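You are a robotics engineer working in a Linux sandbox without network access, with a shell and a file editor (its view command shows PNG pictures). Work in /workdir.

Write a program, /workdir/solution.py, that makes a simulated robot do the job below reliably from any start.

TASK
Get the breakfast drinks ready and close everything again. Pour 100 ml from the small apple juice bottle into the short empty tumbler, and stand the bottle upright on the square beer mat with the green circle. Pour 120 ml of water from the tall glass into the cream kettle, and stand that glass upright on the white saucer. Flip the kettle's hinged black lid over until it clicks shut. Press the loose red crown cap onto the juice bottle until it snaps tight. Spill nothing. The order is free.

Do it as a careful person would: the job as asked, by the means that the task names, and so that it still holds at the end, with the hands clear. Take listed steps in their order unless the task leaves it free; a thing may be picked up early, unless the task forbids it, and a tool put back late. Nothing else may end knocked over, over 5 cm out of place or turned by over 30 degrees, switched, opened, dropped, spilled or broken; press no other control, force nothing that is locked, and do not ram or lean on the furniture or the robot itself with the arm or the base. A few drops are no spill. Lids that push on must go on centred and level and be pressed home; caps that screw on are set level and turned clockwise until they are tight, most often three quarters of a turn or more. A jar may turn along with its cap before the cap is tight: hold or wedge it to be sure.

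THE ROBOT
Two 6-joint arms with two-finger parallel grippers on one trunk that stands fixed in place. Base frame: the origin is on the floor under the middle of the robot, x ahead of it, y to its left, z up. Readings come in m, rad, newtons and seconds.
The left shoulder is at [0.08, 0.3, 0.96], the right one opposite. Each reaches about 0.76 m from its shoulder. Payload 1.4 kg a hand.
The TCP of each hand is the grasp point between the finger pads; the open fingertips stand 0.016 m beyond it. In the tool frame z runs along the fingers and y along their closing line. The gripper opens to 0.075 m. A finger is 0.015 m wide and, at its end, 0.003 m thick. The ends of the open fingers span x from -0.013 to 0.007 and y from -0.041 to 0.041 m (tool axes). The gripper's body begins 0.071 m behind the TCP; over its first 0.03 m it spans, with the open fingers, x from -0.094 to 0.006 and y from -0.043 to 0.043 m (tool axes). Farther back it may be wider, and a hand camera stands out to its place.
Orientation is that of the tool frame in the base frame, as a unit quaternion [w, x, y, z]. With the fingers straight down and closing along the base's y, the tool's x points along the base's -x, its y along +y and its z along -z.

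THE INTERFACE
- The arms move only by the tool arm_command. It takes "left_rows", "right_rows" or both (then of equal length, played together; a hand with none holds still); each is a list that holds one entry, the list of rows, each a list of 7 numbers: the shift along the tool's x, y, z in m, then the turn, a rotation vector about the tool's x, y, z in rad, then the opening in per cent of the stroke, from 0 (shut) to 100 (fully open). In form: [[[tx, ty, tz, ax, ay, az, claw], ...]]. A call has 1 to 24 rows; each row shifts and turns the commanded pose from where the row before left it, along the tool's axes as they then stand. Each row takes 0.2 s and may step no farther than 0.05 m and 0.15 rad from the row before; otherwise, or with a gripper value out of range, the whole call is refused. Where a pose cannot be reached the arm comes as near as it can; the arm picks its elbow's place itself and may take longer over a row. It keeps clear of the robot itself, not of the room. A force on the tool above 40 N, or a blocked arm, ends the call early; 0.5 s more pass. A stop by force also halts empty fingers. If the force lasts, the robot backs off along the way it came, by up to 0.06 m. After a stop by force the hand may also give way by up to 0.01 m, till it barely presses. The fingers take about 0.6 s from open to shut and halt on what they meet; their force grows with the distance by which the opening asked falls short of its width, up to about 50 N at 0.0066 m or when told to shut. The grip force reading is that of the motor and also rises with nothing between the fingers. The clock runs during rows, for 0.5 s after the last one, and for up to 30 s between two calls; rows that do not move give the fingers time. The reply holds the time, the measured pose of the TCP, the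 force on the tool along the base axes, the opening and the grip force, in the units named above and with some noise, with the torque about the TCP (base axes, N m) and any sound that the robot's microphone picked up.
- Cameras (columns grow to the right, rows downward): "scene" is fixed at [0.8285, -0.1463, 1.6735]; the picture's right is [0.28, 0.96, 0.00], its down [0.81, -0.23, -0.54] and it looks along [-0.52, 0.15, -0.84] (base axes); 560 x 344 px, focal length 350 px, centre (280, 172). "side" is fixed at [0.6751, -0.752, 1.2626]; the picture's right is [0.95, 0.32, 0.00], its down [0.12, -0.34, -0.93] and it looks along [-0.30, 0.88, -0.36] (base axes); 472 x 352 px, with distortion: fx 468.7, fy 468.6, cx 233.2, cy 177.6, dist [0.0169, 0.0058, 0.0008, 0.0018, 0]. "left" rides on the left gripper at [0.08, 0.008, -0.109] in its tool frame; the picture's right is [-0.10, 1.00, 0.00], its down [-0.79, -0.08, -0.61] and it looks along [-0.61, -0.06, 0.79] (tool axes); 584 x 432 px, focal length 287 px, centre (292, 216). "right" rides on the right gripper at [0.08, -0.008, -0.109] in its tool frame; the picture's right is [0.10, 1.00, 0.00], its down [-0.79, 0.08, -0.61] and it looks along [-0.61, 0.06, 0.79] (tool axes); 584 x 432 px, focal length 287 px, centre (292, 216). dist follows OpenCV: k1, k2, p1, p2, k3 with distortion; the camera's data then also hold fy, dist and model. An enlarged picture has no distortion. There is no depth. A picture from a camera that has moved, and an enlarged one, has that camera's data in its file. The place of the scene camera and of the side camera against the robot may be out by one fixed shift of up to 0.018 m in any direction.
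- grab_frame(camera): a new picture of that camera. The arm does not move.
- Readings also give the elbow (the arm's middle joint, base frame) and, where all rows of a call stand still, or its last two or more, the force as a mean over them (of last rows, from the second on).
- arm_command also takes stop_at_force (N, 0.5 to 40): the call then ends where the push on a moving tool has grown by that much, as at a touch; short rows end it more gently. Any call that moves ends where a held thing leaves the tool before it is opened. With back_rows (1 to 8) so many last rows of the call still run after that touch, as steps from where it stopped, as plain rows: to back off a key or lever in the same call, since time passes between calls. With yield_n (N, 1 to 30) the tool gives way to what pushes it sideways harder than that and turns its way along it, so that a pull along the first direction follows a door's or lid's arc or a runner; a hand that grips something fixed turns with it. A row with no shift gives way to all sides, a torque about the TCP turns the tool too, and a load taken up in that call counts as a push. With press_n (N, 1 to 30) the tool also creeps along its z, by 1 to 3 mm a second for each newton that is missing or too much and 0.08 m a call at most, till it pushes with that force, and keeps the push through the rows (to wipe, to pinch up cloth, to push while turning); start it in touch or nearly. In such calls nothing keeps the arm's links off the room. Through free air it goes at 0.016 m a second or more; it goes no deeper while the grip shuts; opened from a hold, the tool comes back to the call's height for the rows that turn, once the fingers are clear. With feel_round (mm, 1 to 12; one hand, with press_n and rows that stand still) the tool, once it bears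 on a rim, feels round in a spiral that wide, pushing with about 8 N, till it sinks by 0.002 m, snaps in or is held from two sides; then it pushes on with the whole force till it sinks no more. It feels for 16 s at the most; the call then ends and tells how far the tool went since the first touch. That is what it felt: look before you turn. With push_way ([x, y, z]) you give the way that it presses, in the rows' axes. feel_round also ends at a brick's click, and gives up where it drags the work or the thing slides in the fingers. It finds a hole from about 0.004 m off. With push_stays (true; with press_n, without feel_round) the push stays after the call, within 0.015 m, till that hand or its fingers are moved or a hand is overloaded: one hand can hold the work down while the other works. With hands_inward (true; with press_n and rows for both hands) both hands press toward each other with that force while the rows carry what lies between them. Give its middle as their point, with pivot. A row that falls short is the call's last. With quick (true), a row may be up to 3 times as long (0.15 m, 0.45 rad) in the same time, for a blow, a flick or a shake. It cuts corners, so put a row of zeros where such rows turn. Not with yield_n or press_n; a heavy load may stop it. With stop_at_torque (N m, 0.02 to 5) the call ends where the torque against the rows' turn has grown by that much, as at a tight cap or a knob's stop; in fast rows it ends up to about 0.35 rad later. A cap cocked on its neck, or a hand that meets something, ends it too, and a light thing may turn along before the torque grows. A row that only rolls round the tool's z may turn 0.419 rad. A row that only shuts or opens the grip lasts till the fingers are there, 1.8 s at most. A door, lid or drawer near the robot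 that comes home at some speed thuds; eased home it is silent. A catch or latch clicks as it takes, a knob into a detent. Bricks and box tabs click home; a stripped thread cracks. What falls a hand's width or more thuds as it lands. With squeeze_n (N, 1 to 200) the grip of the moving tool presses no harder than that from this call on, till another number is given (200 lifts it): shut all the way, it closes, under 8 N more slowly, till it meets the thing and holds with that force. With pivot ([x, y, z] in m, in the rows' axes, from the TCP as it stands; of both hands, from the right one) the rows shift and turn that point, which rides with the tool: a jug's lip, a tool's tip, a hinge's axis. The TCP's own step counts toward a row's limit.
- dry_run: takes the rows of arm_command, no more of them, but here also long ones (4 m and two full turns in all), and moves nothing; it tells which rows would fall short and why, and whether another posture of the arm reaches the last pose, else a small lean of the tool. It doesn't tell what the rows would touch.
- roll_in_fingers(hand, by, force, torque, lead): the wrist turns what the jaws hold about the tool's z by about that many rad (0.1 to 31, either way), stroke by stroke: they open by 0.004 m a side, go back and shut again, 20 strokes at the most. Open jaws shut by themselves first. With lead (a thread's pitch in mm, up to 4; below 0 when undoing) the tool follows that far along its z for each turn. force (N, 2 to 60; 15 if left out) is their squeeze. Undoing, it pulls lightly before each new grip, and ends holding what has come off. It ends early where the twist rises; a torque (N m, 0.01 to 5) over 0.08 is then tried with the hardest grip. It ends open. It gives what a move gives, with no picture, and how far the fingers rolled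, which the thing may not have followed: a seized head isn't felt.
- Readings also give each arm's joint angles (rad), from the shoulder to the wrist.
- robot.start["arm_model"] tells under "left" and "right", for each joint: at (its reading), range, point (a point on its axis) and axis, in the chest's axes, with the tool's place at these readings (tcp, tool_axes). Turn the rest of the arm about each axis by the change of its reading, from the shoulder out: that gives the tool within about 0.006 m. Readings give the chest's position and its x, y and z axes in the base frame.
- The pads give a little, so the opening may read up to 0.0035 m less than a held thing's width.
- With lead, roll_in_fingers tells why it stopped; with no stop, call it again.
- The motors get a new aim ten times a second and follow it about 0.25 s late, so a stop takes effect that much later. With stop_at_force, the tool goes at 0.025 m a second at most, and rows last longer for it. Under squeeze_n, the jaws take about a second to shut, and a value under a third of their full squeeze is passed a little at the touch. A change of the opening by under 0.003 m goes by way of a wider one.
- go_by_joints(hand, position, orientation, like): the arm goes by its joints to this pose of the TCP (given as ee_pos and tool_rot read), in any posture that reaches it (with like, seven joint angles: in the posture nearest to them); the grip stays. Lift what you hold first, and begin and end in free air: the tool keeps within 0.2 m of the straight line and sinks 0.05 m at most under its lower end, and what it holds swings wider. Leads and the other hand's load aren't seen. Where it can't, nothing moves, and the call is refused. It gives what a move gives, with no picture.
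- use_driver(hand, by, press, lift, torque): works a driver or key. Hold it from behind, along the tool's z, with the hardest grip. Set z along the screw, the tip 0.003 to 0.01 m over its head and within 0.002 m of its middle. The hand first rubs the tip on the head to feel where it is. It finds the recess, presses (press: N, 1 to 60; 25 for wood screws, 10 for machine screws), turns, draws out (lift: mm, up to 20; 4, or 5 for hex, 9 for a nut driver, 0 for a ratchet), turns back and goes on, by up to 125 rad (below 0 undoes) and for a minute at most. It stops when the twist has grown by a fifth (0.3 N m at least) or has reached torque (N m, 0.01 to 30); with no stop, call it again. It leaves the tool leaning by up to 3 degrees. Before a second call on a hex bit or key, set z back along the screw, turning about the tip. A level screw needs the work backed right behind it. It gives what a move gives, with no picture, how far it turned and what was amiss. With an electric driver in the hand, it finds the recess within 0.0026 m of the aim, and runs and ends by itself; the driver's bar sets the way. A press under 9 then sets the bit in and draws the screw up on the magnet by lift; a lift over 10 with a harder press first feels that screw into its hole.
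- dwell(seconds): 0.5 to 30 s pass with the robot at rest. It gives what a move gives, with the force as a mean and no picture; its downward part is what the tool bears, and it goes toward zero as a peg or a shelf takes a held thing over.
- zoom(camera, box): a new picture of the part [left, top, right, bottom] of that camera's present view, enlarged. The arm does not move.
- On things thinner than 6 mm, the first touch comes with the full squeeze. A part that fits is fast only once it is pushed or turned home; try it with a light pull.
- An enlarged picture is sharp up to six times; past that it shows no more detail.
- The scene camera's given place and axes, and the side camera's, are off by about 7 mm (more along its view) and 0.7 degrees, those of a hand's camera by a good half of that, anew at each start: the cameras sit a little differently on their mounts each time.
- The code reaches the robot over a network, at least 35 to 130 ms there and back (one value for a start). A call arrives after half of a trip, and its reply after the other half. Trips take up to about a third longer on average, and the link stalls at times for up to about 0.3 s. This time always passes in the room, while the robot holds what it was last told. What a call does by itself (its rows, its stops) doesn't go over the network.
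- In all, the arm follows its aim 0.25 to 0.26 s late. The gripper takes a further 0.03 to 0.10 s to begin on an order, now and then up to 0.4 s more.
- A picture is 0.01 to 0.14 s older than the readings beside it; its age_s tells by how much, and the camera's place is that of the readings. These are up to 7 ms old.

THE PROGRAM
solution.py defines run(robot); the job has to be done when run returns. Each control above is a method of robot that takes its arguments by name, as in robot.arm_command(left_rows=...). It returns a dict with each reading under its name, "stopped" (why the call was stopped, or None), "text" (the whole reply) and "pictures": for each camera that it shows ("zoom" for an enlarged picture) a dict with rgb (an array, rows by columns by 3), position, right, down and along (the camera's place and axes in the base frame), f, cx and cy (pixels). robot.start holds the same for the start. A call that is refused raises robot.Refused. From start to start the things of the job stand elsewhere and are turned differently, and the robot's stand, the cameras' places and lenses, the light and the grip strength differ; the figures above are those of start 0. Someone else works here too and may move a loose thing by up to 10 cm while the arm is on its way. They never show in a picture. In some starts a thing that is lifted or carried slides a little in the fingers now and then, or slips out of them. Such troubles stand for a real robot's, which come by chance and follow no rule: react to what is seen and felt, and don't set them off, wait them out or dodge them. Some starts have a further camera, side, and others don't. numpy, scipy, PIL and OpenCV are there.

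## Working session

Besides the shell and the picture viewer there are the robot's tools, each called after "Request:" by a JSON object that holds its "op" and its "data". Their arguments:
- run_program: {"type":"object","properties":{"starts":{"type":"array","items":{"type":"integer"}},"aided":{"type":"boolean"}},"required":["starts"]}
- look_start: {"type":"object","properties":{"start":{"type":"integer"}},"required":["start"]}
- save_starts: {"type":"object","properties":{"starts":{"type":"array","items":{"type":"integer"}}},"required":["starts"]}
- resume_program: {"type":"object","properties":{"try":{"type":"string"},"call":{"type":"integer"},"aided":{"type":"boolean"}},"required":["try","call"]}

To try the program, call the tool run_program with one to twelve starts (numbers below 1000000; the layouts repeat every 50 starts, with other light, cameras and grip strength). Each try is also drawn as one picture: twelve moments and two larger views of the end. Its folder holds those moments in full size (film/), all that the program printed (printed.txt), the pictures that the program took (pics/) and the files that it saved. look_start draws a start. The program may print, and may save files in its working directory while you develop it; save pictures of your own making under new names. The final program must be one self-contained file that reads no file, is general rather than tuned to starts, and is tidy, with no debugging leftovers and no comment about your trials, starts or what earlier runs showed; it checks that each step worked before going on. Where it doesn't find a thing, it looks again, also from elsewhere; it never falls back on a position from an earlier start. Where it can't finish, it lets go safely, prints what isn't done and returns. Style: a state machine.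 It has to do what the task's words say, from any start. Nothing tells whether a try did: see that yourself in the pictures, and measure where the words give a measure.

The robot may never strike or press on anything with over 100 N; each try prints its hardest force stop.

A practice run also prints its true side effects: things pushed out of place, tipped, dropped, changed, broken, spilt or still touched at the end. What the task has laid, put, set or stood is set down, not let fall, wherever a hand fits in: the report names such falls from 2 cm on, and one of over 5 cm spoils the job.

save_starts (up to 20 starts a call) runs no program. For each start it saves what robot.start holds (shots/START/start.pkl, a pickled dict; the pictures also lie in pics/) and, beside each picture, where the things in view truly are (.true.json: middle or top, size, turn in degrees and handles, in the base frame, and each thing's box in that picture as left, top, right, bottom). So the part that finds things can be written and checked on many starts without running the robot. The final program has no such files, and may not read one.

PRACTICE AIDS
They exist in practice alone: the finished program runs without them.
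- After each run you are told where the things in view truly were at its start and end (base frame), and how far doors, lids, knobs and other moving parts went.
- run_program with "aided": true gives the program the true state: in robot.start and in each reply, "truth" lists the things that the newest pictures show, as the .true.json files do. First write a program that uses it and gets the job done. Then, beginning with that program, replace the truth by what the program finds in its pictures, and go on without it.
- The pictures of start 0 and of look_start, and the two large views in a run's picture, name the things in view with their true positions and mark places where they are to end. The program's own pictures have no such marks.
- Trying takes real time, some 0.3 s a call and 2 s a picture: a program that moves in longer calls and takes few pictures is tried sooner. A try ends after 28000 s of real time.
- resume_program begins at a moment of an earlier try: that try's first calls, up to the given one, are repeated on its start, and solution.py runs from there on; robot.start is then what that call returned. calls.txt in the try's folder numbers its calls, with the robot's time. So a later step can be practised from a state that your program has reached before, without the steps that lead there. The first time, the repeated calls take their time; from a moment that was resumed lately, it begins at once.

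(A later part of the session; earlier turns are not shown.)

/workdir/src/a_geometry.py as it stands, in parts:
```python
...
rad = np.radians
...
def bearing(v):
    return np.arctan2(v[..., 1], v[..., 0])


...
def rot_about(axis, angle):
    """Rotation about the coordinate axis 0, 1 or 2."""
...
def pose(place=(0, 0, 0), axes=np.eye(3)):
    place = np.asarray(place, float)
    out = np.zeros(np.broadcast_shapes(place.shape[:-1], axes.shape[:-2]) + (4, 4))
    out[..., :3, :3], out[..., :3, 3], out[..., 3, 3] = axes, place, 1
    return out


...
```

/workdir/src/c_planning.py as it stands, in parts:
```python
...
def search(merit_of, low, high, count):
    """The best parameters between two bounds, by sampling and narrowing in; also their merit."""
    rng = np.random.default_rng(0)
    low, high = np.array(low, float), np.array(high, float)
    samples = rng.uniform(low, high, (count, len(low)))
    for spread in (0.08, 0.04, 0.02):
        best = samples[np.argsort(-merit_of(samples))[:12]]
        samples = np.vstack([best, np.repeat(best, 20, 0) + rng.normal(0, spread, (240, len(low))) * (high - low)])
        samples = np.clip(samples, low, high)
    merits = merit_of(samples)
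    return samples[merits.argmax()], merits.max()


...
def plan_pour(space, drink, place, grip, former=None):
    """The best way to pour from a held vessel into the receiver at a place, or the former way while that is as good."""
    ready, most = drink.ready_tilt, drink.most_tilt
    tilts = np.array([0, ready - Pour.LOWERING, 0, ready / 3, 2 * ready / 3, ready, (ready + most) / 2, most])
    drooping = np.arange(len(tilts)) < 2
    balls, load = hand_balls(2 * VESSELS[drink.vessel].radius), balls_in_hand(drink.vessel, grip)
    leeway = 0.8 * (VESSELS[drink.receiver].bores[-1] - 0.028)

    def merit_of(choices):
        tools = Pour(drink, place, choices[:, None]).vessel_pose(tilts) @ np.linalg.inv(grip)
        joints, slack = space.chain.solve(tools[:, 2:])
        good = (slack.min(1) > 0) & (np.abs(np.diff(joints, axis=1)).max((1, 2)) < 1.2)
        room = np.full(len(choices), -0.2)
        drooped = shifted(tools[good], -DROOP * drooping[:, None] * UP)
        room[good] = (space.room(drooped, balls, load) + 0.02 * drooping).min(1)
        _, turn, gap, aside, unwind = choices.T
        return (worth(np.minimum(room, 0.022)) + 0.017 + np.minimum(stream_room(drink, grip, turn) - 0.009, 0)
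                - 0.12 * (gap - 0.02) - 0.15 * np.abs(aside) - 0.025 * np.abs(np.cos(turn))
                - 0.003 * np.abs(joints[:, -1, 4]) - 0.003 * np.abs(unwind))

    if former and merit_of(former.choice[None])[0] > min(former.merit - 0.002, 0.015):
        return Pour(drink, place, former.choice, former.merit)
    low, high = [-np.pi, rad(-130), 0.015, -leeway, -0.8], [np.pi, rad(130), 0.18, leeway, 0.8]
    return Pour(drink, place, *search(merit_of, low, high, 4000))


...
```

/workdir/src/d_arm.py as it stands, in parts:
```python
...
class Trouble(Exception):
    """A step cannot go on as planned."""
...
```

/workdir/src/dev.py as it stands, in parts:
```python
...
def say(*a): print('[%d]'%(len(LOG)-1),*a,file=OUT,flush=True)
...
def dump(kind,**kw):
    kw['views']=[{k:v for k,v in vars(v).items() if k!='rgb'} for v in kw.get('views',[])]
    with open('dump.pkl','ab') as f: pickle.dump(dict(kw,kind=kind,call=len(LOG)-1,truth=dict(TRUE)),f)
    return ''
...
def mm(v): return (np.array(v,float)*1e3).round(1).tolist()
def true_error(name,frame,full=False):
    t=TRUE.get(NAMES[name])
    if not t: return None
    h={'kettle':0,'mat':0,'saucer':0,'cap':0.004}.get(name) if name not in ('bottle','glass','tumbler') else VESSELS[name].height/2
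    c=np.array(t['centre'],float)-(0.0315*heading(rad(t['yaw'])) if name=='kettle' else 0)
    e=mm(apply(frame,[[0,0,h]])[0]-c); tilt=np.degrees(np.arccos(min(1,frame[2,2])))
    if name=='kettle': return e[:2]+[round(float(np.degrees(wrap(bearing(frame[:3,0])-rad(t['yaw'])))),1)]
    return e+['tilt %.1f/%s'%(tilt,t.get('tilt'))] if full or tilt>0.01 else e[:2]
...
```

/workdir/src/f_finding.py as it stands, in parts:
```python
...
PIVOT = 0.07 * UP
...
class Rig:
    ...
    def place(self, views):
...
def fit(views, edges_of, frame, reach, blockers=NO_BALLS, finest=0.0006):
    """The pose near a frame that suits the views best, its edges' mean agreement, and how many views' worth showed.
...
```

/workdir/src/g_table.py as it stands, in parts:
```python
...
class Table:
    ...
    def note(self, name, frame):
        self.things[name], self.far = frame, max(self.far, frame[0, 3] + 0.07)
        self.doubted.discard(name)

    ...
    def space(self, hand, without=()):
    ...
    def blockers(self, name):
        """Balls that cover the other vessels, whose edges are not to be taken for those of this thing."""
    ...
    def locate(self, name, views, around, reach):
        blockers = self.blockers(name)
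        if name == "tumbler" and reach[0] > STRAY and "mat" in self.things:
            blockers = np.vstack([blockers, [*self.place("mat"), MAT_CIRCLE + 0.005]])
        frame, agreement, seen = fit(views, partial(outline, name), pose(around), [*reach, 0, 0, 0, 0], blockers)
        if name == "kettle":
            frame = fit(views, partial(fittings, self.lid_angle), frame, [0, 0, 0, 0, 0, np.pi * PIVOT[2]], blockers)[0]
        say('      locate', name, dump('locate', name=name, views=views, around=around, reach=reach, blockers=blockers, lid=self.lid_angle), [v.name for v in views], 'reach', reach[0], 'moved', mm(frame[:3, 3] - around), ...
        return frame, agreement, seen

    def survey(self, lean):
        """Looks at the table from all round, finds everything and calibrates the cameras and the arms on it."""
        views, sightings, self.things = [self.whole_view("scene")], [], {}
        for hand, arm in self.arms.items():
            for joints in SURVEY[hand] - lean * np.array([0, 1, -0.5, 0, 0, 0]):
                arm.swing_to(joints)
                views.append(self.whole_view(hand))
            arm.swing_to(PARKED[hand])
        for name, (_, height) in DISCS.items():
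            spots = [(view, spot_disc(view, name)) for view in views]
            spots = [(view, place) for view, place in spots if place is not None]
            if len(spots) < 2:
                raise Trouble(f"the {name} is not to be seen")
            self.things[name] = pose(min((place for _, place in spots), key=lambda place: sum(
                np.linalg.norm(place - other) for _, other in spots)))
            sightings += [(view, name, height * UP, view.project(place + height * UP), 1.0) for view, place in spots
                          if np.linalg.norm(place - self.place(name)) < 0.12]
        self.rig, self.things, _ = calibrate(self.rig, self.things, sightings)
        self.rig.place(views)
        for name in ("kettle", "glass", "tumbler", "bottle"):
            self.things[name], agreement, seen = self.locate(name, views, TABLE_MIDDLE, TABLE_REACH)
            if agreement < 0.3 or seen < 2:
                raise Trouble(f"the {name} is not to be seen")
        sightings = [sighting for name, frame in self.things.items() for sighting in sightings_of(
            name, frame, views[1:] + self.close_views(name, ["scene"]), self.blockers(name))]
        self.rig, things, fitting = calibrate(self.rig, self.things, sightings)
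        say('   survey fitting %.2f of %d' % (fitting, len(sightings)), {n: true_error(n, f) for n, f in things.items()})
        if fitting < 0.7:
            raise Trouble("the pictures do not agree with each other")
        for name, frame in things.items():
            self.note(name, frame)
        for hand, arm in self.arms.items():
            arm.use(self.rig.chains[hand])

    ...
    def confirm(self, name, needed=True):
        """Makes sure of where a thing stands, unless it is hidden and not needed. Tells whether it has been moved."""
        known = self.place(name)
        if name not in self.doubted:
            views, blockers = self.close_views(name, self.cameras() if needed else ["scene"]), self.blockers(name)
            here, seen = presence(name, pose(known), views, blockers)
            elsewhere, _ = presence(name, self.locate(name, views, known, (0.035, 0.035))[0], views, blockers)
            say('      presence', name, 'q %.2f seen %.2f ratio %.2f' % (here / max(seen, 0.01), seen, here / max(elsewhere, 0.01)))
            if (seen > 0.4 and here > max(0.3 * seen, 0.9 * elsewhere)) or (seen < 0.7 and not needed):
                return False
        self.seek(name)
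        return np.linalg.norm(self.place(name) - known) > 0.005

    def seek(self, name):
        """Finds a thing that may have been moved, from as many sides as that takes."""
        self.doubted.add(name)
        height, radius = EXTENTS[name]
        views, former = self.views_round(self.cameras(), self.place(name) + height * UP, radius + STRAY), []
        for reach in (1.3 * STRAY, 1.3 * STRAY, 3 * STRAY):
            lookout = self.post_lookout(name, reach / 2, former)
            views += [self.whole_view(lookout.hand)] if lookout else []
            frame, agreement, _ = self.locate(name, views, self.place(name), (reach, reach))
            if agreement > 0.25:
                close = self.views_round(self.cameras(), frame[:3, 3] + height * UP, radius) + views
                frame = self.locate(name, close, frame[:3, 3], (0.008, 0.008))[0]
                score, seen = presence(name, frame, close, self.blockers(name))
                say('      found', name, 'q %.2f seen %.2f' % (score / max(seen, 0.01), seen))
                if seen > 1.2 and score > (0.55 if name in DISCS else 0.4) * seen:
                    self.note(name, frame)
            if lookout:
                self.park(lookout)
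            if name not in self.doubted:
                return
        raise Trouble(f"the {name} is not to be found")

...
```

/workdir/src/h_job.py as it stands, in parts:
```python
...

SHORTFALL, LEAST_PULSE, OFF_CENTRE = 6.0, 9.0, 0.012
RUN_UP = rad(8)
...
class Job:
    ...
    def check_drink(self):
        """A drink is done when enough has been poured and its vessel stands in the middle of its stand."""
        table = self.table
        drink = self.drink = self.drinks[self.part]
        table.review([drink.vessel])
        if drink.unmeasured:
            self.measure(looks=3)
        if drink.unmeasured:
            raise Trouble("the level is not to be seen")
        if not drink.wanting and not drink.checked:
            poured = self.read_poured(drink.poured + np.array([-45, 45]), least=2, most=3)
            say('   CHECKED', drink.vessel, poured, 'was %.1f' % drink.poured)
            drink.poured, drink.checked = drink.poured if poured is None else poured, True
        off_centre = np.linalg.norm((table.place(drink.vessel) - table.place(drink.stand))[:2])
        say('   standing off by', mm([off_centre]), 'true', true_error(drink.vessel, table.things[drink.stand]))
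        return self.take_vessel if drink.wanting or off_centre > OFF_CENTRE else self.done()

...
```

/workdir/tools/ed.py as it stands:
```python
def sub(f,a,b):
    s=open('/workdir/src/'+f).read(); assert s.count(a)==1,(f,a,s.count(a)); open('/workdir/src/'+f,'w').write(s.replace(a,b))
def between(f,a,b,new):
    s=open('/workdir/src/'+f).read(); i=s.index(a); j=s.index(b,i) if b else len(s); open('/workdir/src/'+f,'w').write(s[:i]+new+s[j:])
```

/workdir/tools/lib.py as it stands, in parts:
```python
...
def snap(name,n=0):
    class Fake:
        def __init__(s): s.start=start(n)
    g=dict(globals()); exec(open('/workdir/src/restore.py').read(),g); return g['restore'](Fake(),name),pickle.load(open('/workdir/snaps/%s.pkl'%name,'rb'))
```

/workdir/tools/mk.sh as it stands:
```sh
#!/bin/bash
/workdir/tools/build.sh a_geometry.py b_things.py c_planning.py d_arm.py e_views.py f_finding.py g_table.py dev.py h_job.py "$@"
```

View /workdir/runs/047_start119/film.png

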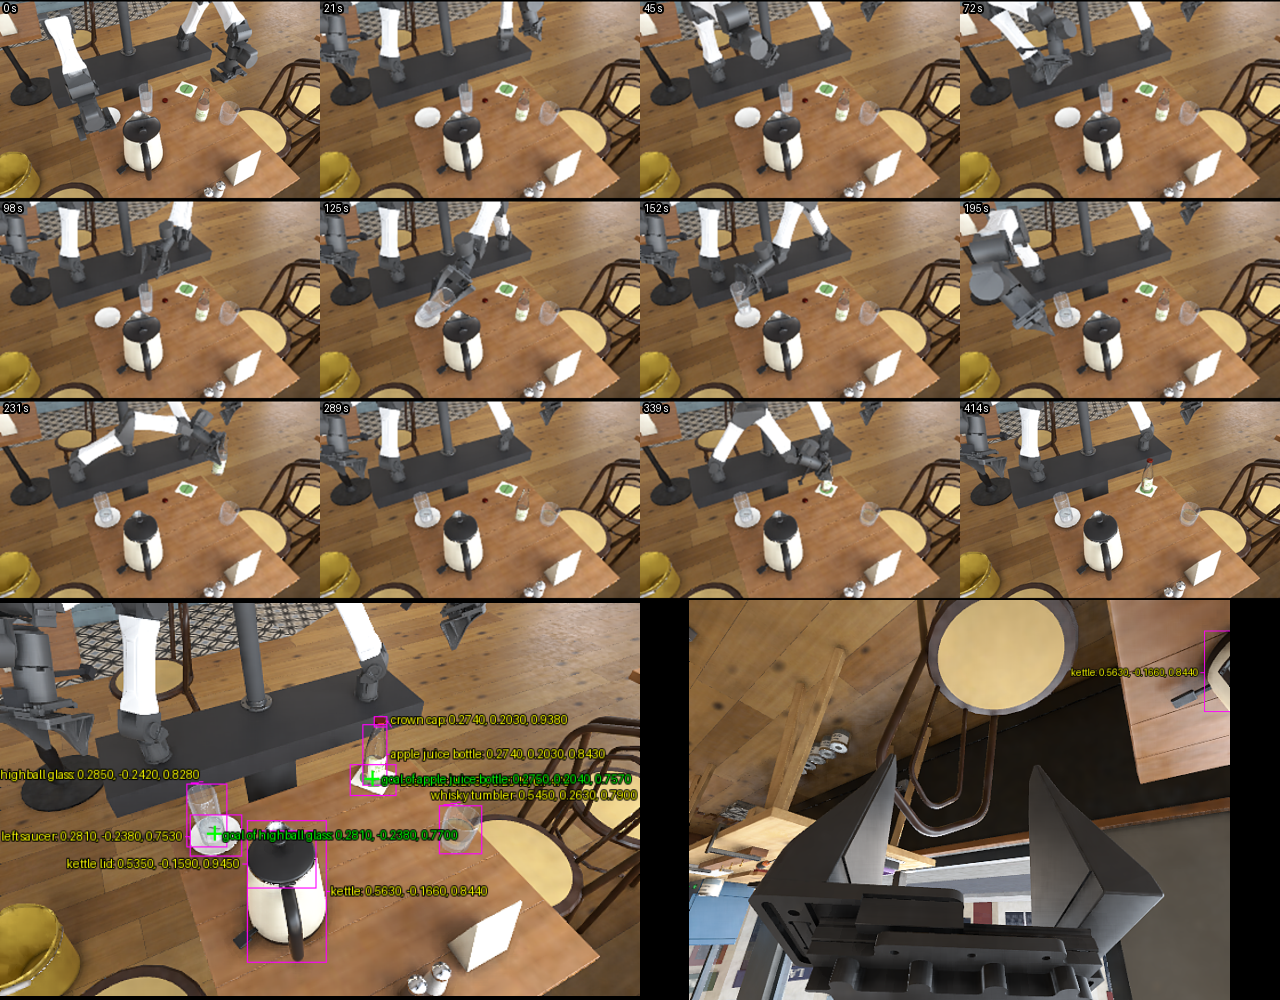

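```bash
cd /workdir && cp -r src old/src_047 && cat > /tmp/e1.py <<'EOF'
exec(open('tools/ed.py').read())
sub('c_planning.py','for spread in (0.08, 0.04, 0.02):','for spread in (0.12, 0.08, 0.08, 0.04, 0.04, 0.02):')
sub('c_planning.py','''        room = np.full(len(choices), -0.2)
        drooped''','''        room = -0.2 + 0.1 * np.minimum(slack.min(1), 0)
        drooped''')
sub('c_planning.py','*search(merit_of, low, high, 4000))','*search(merit_of, low, high, 10000))')
EOF
python3 /tmp/e1.py && cat > /tmp/p2.py <<'EOF'
exec(open('/workdir/tools/lib.py').read())
for nm in ('047_start119_168','047_start119_184'):
    J,S=snap(nm); T=J.table; arm=J.arm; d=J.drink
    sp=T.space(arm.hand)
    for sw in (0,-2,-4,4):
        g=pose(axes=rot_about(1,rad(sw)))@arm.first_grip
        t0=time.time(); P=plan_pour(sp,d,T.place('tumbler'),g); print(sw,'%.4f'%P.merit,np.degrees(P.choice[[0,1,4]]),P.choice[2:4]*1e3,'%.2f'%(time.time()-t0))
EOF
OMP_NUM_THREADS=1 python3 /tmp/p2.py; (OMP_NUM_THREADS=1 python3 tools/plantest.py 0 2 > /tmp/pt0.txt 2>&1 &) ; OMP_NUM_THREADS=1 timeout 560 python3 tools/plantest.py 1 2 > /tmp/pt1.txt 2>&1; sleep 5; sort -n /tmp/pt0.txt /tmp/pt1.txt
```

```text
0 0.0303 [-23.16  89.02   3.5 ] [62.29 -1.51] 0.43
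-2 0.0291 [-18.89  87.52  -8.37] [61.26 -6.76] 0.24
-4 -0.1067 [117.97 -93.97  17.3 ] [78.99  6.34] 0.14
4 0.0313 [-23.5   90.18  -6.46] [63.64  2.06] 0.45
0 0.0303 [-23.16  89.02   3.5 ] [62.29 -1.51] 0.30
-2 0.0291 [-18.89  87.52  -8.37] [61.26 -6.76] 0.26
-4 -0.1067 [117.97 -93.97  17.3 ] [78.99  6.34] 0.15
4 0.0313 [-23.5   90.18  -6.46] [63.64  2.06] 0.47
 0 | gr p10 34 21 29 t  90 g164 [32 64 50 37] | lr 48 [28 49] | br p21 25 31 24 t  89 g 60 [34 33 33 28] | cl p 0 31 26 [40 29 33] 31s
 1 | gl p10 33 33 35 t -89 g 57 [38 31 31 36] | ll 37 [23 58] | br p21 25 32 25 t  90 g 64 [50 38 38 37] | cl p12 35 35 [40 37 34] 14s
 2 | bl p21 25 31 22 t -86 g 62 [49 51 47 29] | cl p 0 27 21 [37 29 33] | gr p10 34 32 34 t -90 g 54 [38 38 32 37] | ll 45 [25 58] 16s
 3 | bl p21 25 33 23 t  90 g 65 [32 38 45 28] | cl p 0  0 18 [13 13 28] | gr p10 34 21 31 t -88 g157 [49 37 38 35] | lr 48 [25 47] 34s
 4 | gl p10 33 30 35 t  89 g 58 [42 25 25 37] | lr 48 [28 54] | bl p21 25 31 25 t  90 g 62 [48 32 46 27] | cl p12 35 35 [40 39 34] 15s
 5 | gr p10 34 21 31 t -89 g154 [32 24 24 42] | lr 48 [26 57] | bl p21 25 33 25 t -90 g 66 [49 44 44 37] | cl p20 35 35 [40 38 33] 25s
 6 | bl p21 25 32 24 t -91 g 65 [47 28 28 47] | cl p12 28 35 [30 30 34] | gr p10 32 28 33 t -90 g 61 [35 44 43 43] | lr 47 [24 58] 18s
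 7 | gr p10 34 21 31 t -90 g163 [45 28 28 42] | lr 48 [28 52] | bl p21 25 31 23 t  91 g 65 [43 28 28 43] | cl p12 30 35 [30 30 34] 25s
 8 | bl p21 25 33 24 t -90 g 63 [48 34 48 43] | cl p12 33 35 [33 30 34] | gr p10 33 32 33 t -90 g 59 [42 41 41 41] | ll 46 [26 56] 19s
 9 | gr p10 34 32 33 t  90 g 56 [49 32 37 49] | lr 30 [0 58] | bl p21 25 32 25 t  89 g 64 [49 50 50 31] | cl p12 35 34 [40 36 34] 16s
10 | gr p10 32 32 31 t  89 g 54 [48 40 51 37] | lr 33 [8 58] | br p21 25 30 25 t  89 g 67 [46 37 37 35] | cl p12 35 35 [40 38 34] 15s
11 | gl p10 33 32 33 t -90 g 59 [46 54 45 47] | lr 35 [10 58] | bl p21 25 33 23 t  90 g 64 [48 35 41 28] | cl p 0 23 15 [35 24 28] 15s
12 | bl p21 25 32 18 t -90 g 69 [44 25 25 39] | cl p 0 35 25 [40 29 33] | gl p10 34 30 35 t -89 g 52 [32 42 42 38] | lr 33 [9 58] 16s
13 | gr p10 34 32 33 t  90 g 55 [45 41 50 45] | lr 35 [15 58] | bl p21 25 32 19 t -90 g 67 [46 23 23 40] | cl p 0 35 25 [37 28 32] 15s
14 | gl p10 34 31 35 t -92 g 56 [33 31 31 36] | ll 38 [10 27] | br p21 25 32 25 t  90 g 67 [45 30 30 33] | cl p12 35 35 [40 30 34] 14s
15 | bl p21 24 32 23 t  90 g 64 [49 33 35 30] | cl p12 35 35 [35 38 34] | gr p10 34 32 32 t  89 g 57 [43 62 32 37] | lr 32 [7 58] 18s
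16 | bl p21 25 33 22 t -90 g 67 [47 35 35 38] | cl p12 32 35 [40 35 34] | gr p10 30 21 33 t -90 g161 [37 31 34 42] | lr 48 [26 49] 37s
17 | gl p10 34 32 35 t -90 g 59 [33 38 37 35] | lr 35 [7 58] | bl p21 25 31 23 t -90 g 66 [47 62 45 31] | cl p12 35 35 [30 39 34] 15s
18 | bl p21 25 32 24 t  90 g 65 [25 36 36 53] | cl p 0 -5  3 [4 4 8] | gr p10 34 18 29 t  90 g168 [41 46 46 33] | lr 45 [27 56] 25s
19 | gl p15 30 31 30 t -89 g 53 [34 44 51 34] | lr 38 [18 58] | br p15 20 32 22 t  90 g 67 [46 26 26 28] | cl p 0 35 26 [37 30 34] 14s
20 | bl p21 24 33 21 t  91 g 63 [52 34 42 30] | cl p 0 31 23 [37 26 30] | gl p10 34 28 33 t  87 g 67 [35 30 33 36] | lr 48 [27 51] 18s
21 | gr p15 19 32 28 t  90 g 54 [39 20 51 43] | lr 33 [10 58] | bl p21 25 32 24 t  90 g 64 [46 48 51 26] | cl p12 35 35 [40 39 34] 23s
22 | gl p10 34 32 35 t -90 g 56 [40 29 29 36] | lr 33 [7 58] | bl p21 25 33 22 t -90 g 64 [46 30 30 32] | cl p12 35 35 [35 36 34] 18s
23 | gr p10 33 20 22 t -90 g156 [40 30 35 37] | lr 48 [28 54] | br p21 25 33 25 t  90 g 62 [26 39 39 46] | cl p12 35 35 [31 30 34] 32s
24 | gl p10 32 29 35 t -89 g 63 [45 45 40 42] | ll 46 [24 58] | br p21 23 31 25 t  91 g 63 [35 27 27 50] | cl p 0 35 25 [34 28 32] 15s
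25 | gl p10 33 32 35 t -90 g 59 [41 39 51 36] | lr 36 [7 58] | br p21 23 32 25 t  89 g 66 [44 39 50 43] | cl p 0 35 25 [39 28 32] 15s
26 | bl p21 25 33 23 t -91 g 65 [32 28 28 30] | cl p 0 31 18 [35 27 29] | gr p20 12 15 20 t -79 g152 [27 30 34 28] | lr 48 [28 51] 30s
27 | gr p10 30 23 24 t -90 g152 [36 41 39 34] | lr 48 [27 52] | bl p21 25 32 22 t -90 g 66 [35 37 50 30] | cl p 0 34 22 [30 26 30] 25s
28 | bl p21 25 32 23 t  90 g 64 [41 32 32 33] | cl p12 35 35 [34 32 34] | gl p10 34 31 35 t -91 g 53 [49 35 35 35] | lr 37 [19 58] 15s
29 | bl p21 16 32 23 t  89 g 68 [31 40 36 27] | cl p12 35 35 [33 33 34] | gr p20 21 15 17 t  77 g157 [42 30 30 36] | lr 49 [24 50] 29s
30 | gl p10 34 32 35 t -90 g 56 [38 54 51 41] | lr 35 [17 58] | bl p21 25 32 22 t -89 g 66 [43 37 37 26] | cl p12 35 35 [40 38 34] 16s
31 | bl p21 24 33 24 t -90 g 65 [38 48 46 46] | cl p12 34 35 [40 35 34] | gr p10 32 21 35 t  90 g163 [32 66 51 43] | lr 49 [27 51] 33s
32 | gr p10 34 29 32 t  90 g 67 [49 38 32 43] | lr 47 [26 58] | bl p21 25 33 23 t -90 g 67 [48 32 60 35] | cl p12 31 35 [32 32 34] 18s
33 | bl p21 25 32 23 t  90 g 64 [44 29 29 33] | cl p 0 31 16 [37 23 23] | gr p10 34 30 31 t  92 g 61 [33 36 36 41] | lr 38 [14 55] 15s
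```

```bash
cd /workdir && cat > /tmp/y2.py <<'EOF'
import re,glob,collections,numpy as np
for pat,title in ((r"reach 0.34",'survey'),(r"\['scene'\] reach 0.035.*seen 1.00",'scene only'),(r"reach 0.008",'seek')):
    E=collections.defaultdict(list)
    for f in sorted(glob.glob('runs/04[0-6]_*/out.txt')+glob.glob('runs/03[0-9]_*/out.txt')):
        for l in open(f):
            if 'locate kettle' in l and re.search(pat,l):
                m=re.search(r'seen ([\d.]+) err \[.*, ([-\d.]+)\]',l)
                if m: E[f.split('/')[1]].append((float(m[2]),float(m[1])))
    a=np.array([e[0] for v in E.values() for e in v]); print(title,len(a),'pct',np.percentile(np.abs(a),[50,90,97,100]))
    if title=='seek': print(dict(E))
    else: print({k:sorted({round(e[0]) for e in v if abs(e[0])>8}) for k,v in E.items() if any(abs(e[0])>8 for e in v)})
EOF
python3 /tmp/y2.py
```

```text
survey 20 pct [0.5   1.07  2.818 4.3  ]
{}
scene only 366 pct [  1.    2.9   4.1 157.4]
{'046_start52': [157], '046_start54': [8]}
seek 15 pct [0.2   1.2   1.838 2.3  ]
{'046_start50': [(-2.3, 3.67)], '046_start52': [(-0.4, 3.12), (0.2, 2.65), (0.2, 2.68)], '046_start54': [(0.2, 3.87), (0.2, 4.62)], '046_start57': [(-0.0, 4.0)], '046_start58': [(0.0, 2.38), (0.0, 2.35), (0.0, 2.36), (0.5, 4.62)], '046_start60': [(-1.0, 3.91)], '046_start61': [(1.2, 2.78), (1.2, 2.71), (-0.5, 2.65)]}
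```

```bash
cd /workdir && cat > /tmp/e2.py <<'EOF'
exec(open('tools/ed.py').read())
between('g_table.py','        frame, agreement, seen = fit(views, partial(outline, name), pose(around)','    def survey(self, lean):','''        frame, agreement, seen = fit(views, partial(outline, name), pose(around), [*reach, 0, 0, 0, 0], blockers)
        say('      locate', name, dump('locate', name=name, views=views, around=around, reach=reach, blockers=blockers, lid=self.lid_angle), [v.name for v in views], 'reach', reach[0], 'moved', mm(frame[:3, 3] - around), 'q %.2f seen %.2f' % (agreement, seen), 'err', true_error(name, frame))
        return frame, agreement, seen

    def turn_kettle(self, frame, views, most):
        """The kettle's pose, turned by up to so much till its handle and lid suit the views."""
        reach = [0, 0, 0, 0, 0, most * PIVOT[2]]
        frame = fit(views, partial(fittings, self.lid_angle), frame, reach, self.blockers("kettle"))[0]
        say('      kettle yaw %.1f' % np.degrees(bearing(frame[:3, 0])), 'most %.0f' % np.degrees(most), 'err', true_error('kettle', frame))
        return frame

''')
sub('g_table.py','''                raise Trouble(f"the {name} is not to be seen")
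        sightings = [sighting for name''','''                raise Trouble(f"the {name} is not to be seen")
            if name == "kettle":
                self.things[name] = self.turn_kettle(self.things[name], views, np.pi)
        sightings = [sighting for name''')
sub('g_table.py','''                frame = self.locate(name, close, frame[:3, 3], (0.008, 0.008))[0]
''','''                frame = pose(self.locate(name, close, frame[:3, 3], (0.008, 0.008))[0][:3, 3], self.things[name][:3, :3])
''')
sub('g_table.py','''                    self.note(name, frame)
            if lookout:''','''                    if name == "kettle" and np.linalg.norm(frame[:3, 3] - self.place(name)) > 0.015:
                        frame = self.turn_kettle(frame, close, np.pi if seen > 0.8 * len(close) else np.pi / 4)
                    self.note(name, frame)
            if lookout:''')
sub('g_table.py','''if (seen > 0.4 and here > max(0.3 * seen, 0.9 * elsewhere)) or (seen < 0.7 and not needed):''','''if here > max(0.13, 0.3 * seen, 0.9 * elsewhere) or (seen < 0.7 and not needed):''')
sub('h_job.py','''            drink.poured, drink.checked = drink.poured if poured is None else poured, True
''','''            drink.checked = True
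            if poured is not None:
                drink.poured = poured if abs(poured - drink.poured) > 2 * GAUGE_ERROR else (poured + drink.poured) / 2
''')
sub('h_job.py','SHORTFALL, LEAST_PULSE, OFF_CENTRE = 6.0, 9.0, 0.012','SHORTFALL, LEAST_PULSE, GAUGE_ERROR, OFF_CENTRE = 6.0, 9.0, 4.0, 0.012')
EOF
python3 /tmp/e2.py; cat tools/ed.py; sed -n '/def locate/,/def survey/p;/def seek/,/def review/p' src/g_table.py | cut -c1-140; cat src/stray.py tools/mk.sh
```

```text
def sub(f,a,b):
    s=open('/workdir/src/'+f).read(); assert s.count(a)==1,(f,a,s.count(a)); open('/workdir/src/'+f,'w').write(s.replace(a,b))
def between(f,a,b,new):
    s=open('/workdir/src/'+f).read(); i=s.index(a); j=s.index(b,i) if b else len(s); open('/workdir/src/'+f,'w').write(s[:i]+new+s[j:])
    def locate(self, name, views, around, reach):
        blockers = self.blockers(name)
        if name == "tumbler" and reach[0] > STRAY and "mat" in self.things:
            blockers = np.vstack([blockers, [*self.place("mat"), MAT_CIRCLE + 0.005]])
        frame, agreement, seen = fit(views, partial(outline, name), pose(around), [*reach, 0, 0, 0, 0], blockers)
        say('      locate', name, dump('locate', name=name, views=views, around=around, reach=reach, blockers=blockers, lid=self.lid_angle),
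        return frame, agreement, seen

    def turn_kettle(self, frame, views, most):
        """The kettle's pose, turned by up to so much till its handle and lid suit the views."""
        reach = [0, 0, 0, 0, 0, most * PIVOT[2]]
        frame = fit(views, partial(fittings, self.lid_angle), frame, reach, self.blockers("kettle"))[0]
        say('      kettle yaw %.1f' % np.degrees(bearing(frame[:3, 0])), 'most %.0f' % np.degrees(most), 'err', true_error('kettle', frame))
        return frame

    def survey(self, lean):
    def seek(self, name):
        """Finds a thing that may have been moved, from as many sides as that takes."""
        self.doubted.add(name)
        height, radius = EXTENTS[name]
        views, former = self.views_round(self.cameras(), self.place(name) + height * UP, radius + STRAY), []
        for reach in (1.3 * STRAY, 1.3 * STRAY, 3 * STRAY):
            lookout = self.post_lookout(name, reach / 2, former)
            views += [self.whole_view(lookout.hand)] if lookout else []
            frame, agreement, _ = self.locate(name, views, self.place(name), (reach, reach))
            if agreement > 0.25:
                close = self.views_round(self.cameras(), frame[:3, 3] + height * UP, radius) + views
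                frame = pose(self.locate(name, close, frame[:3, 3], (0.008, 0.008))[0][:3, 3], self.things[name][:3, :3])
                score, seen = presence(name, frame, close, self.blockers(name))
                say('      found', name, 'q %.2f seen %.2f' % (score / max(seen, 0.01), seen))
                if seen > 1.2 and score > (0.55 if name in DISCS else 0.4) * seen:
                    if name == "kettle" and np.linalg.norm(frame[:3, 3] - self.place(name)) > 0.015:
                        frame = self.turn_kettle(frame, close, np.pi if seen > 0.8 * len(close) else np.pi / 4)
                    self.note(name, frame)
            if lookout:
                self.park(lookout)
            if name not in self.doubted:
                return
        raise Trouble(f"the {name} is not to be found")

    def review(self, needed=()):


STRAYS={('check_drink','bottle'):'bottle',('carry_to_receiver','bottle'):'tumbler',('carry_to_stand','bottle'):'mat',('take_cap','cap'):'cap',
        ('check_drink','glass'):'glass',('carry_to_receiver','glass'):'kettle',('carry_to_stand','glass'):'saucer',('shut_lid','lid'):'kettle'}
RADII={'bottle':.03,'tumbler':.04,'mat':.06,'cap':.015,'glass':.03,'kettle':.09,'saucer':.06}
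_review=Table.review
def review(self,needed=()):
    import sys
    r=_review(self,needed); f=sys._getframe(1); key=(f.f_code.co_name,f.f_locals['self'].part)
    if not hasattr(self,'rng'):
        self.rng=np.random.default_rng(int(self.place('cap')[0]*1e4)); self.keys=[list(STRAYS)[i] for i in self.rng.permutation(8)[:5]]
    if key in self.keys:
        self.keys.remove(key); name=STRAYS[key]
        for _ in range(200):
            a=self.rng.uniform(-np.pi,np.pi); d=self.rng.uniform(0.03,0.1); p=self.place(name)+d*heading(a)
            if 0.3<p[0]<0.7 and all(np.linalg.norm((p-self.place(o))[:2])>RADII[name]+RADII[o]+0.02 for o in self.things if o!=name):
                say('   ### STRAY',name,key,mm(d*heading(a))); self.things[name]=shifted(self.things[name],d*heading(a)); break
    return r
Table.review=review
#!/bin/bash
/workdir/tools/build.sh a_geometry.py b_things.py c_planning.py d_arm.py e_views.py f_finding.py g_table.py dev.py h_job.py "$@"
```

```bash
cd /workdir && cat > /tmp/e3.py <<'EOF'
exec(open('tools/ed.py').read())
sub('g_table.py','''                frame = pose(self.locate(name, close, frame[:3, 3], (0.008, 0.008))[0][:3, 3], self.things[name][:3, :3])
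''','''                place = self.locate(name, close, frame[:3, 3], (0.008, 0.008))[0][:3, 3]
                frame = pose(place, self.things[name][:3, :3])
''')
sub('g_table.py','''np.linalg.norm(frame[:3, 3] - self.place(name)) > 0.015:''','''np.linalg.norm(place - self.place(name)) > 0.015:''')
EOF
python3 /tmp/e3.py; tools/mk.sh; python3 -c "import ast;ast.parse(open('solution.py').read())"
```

```text
(no output)
```

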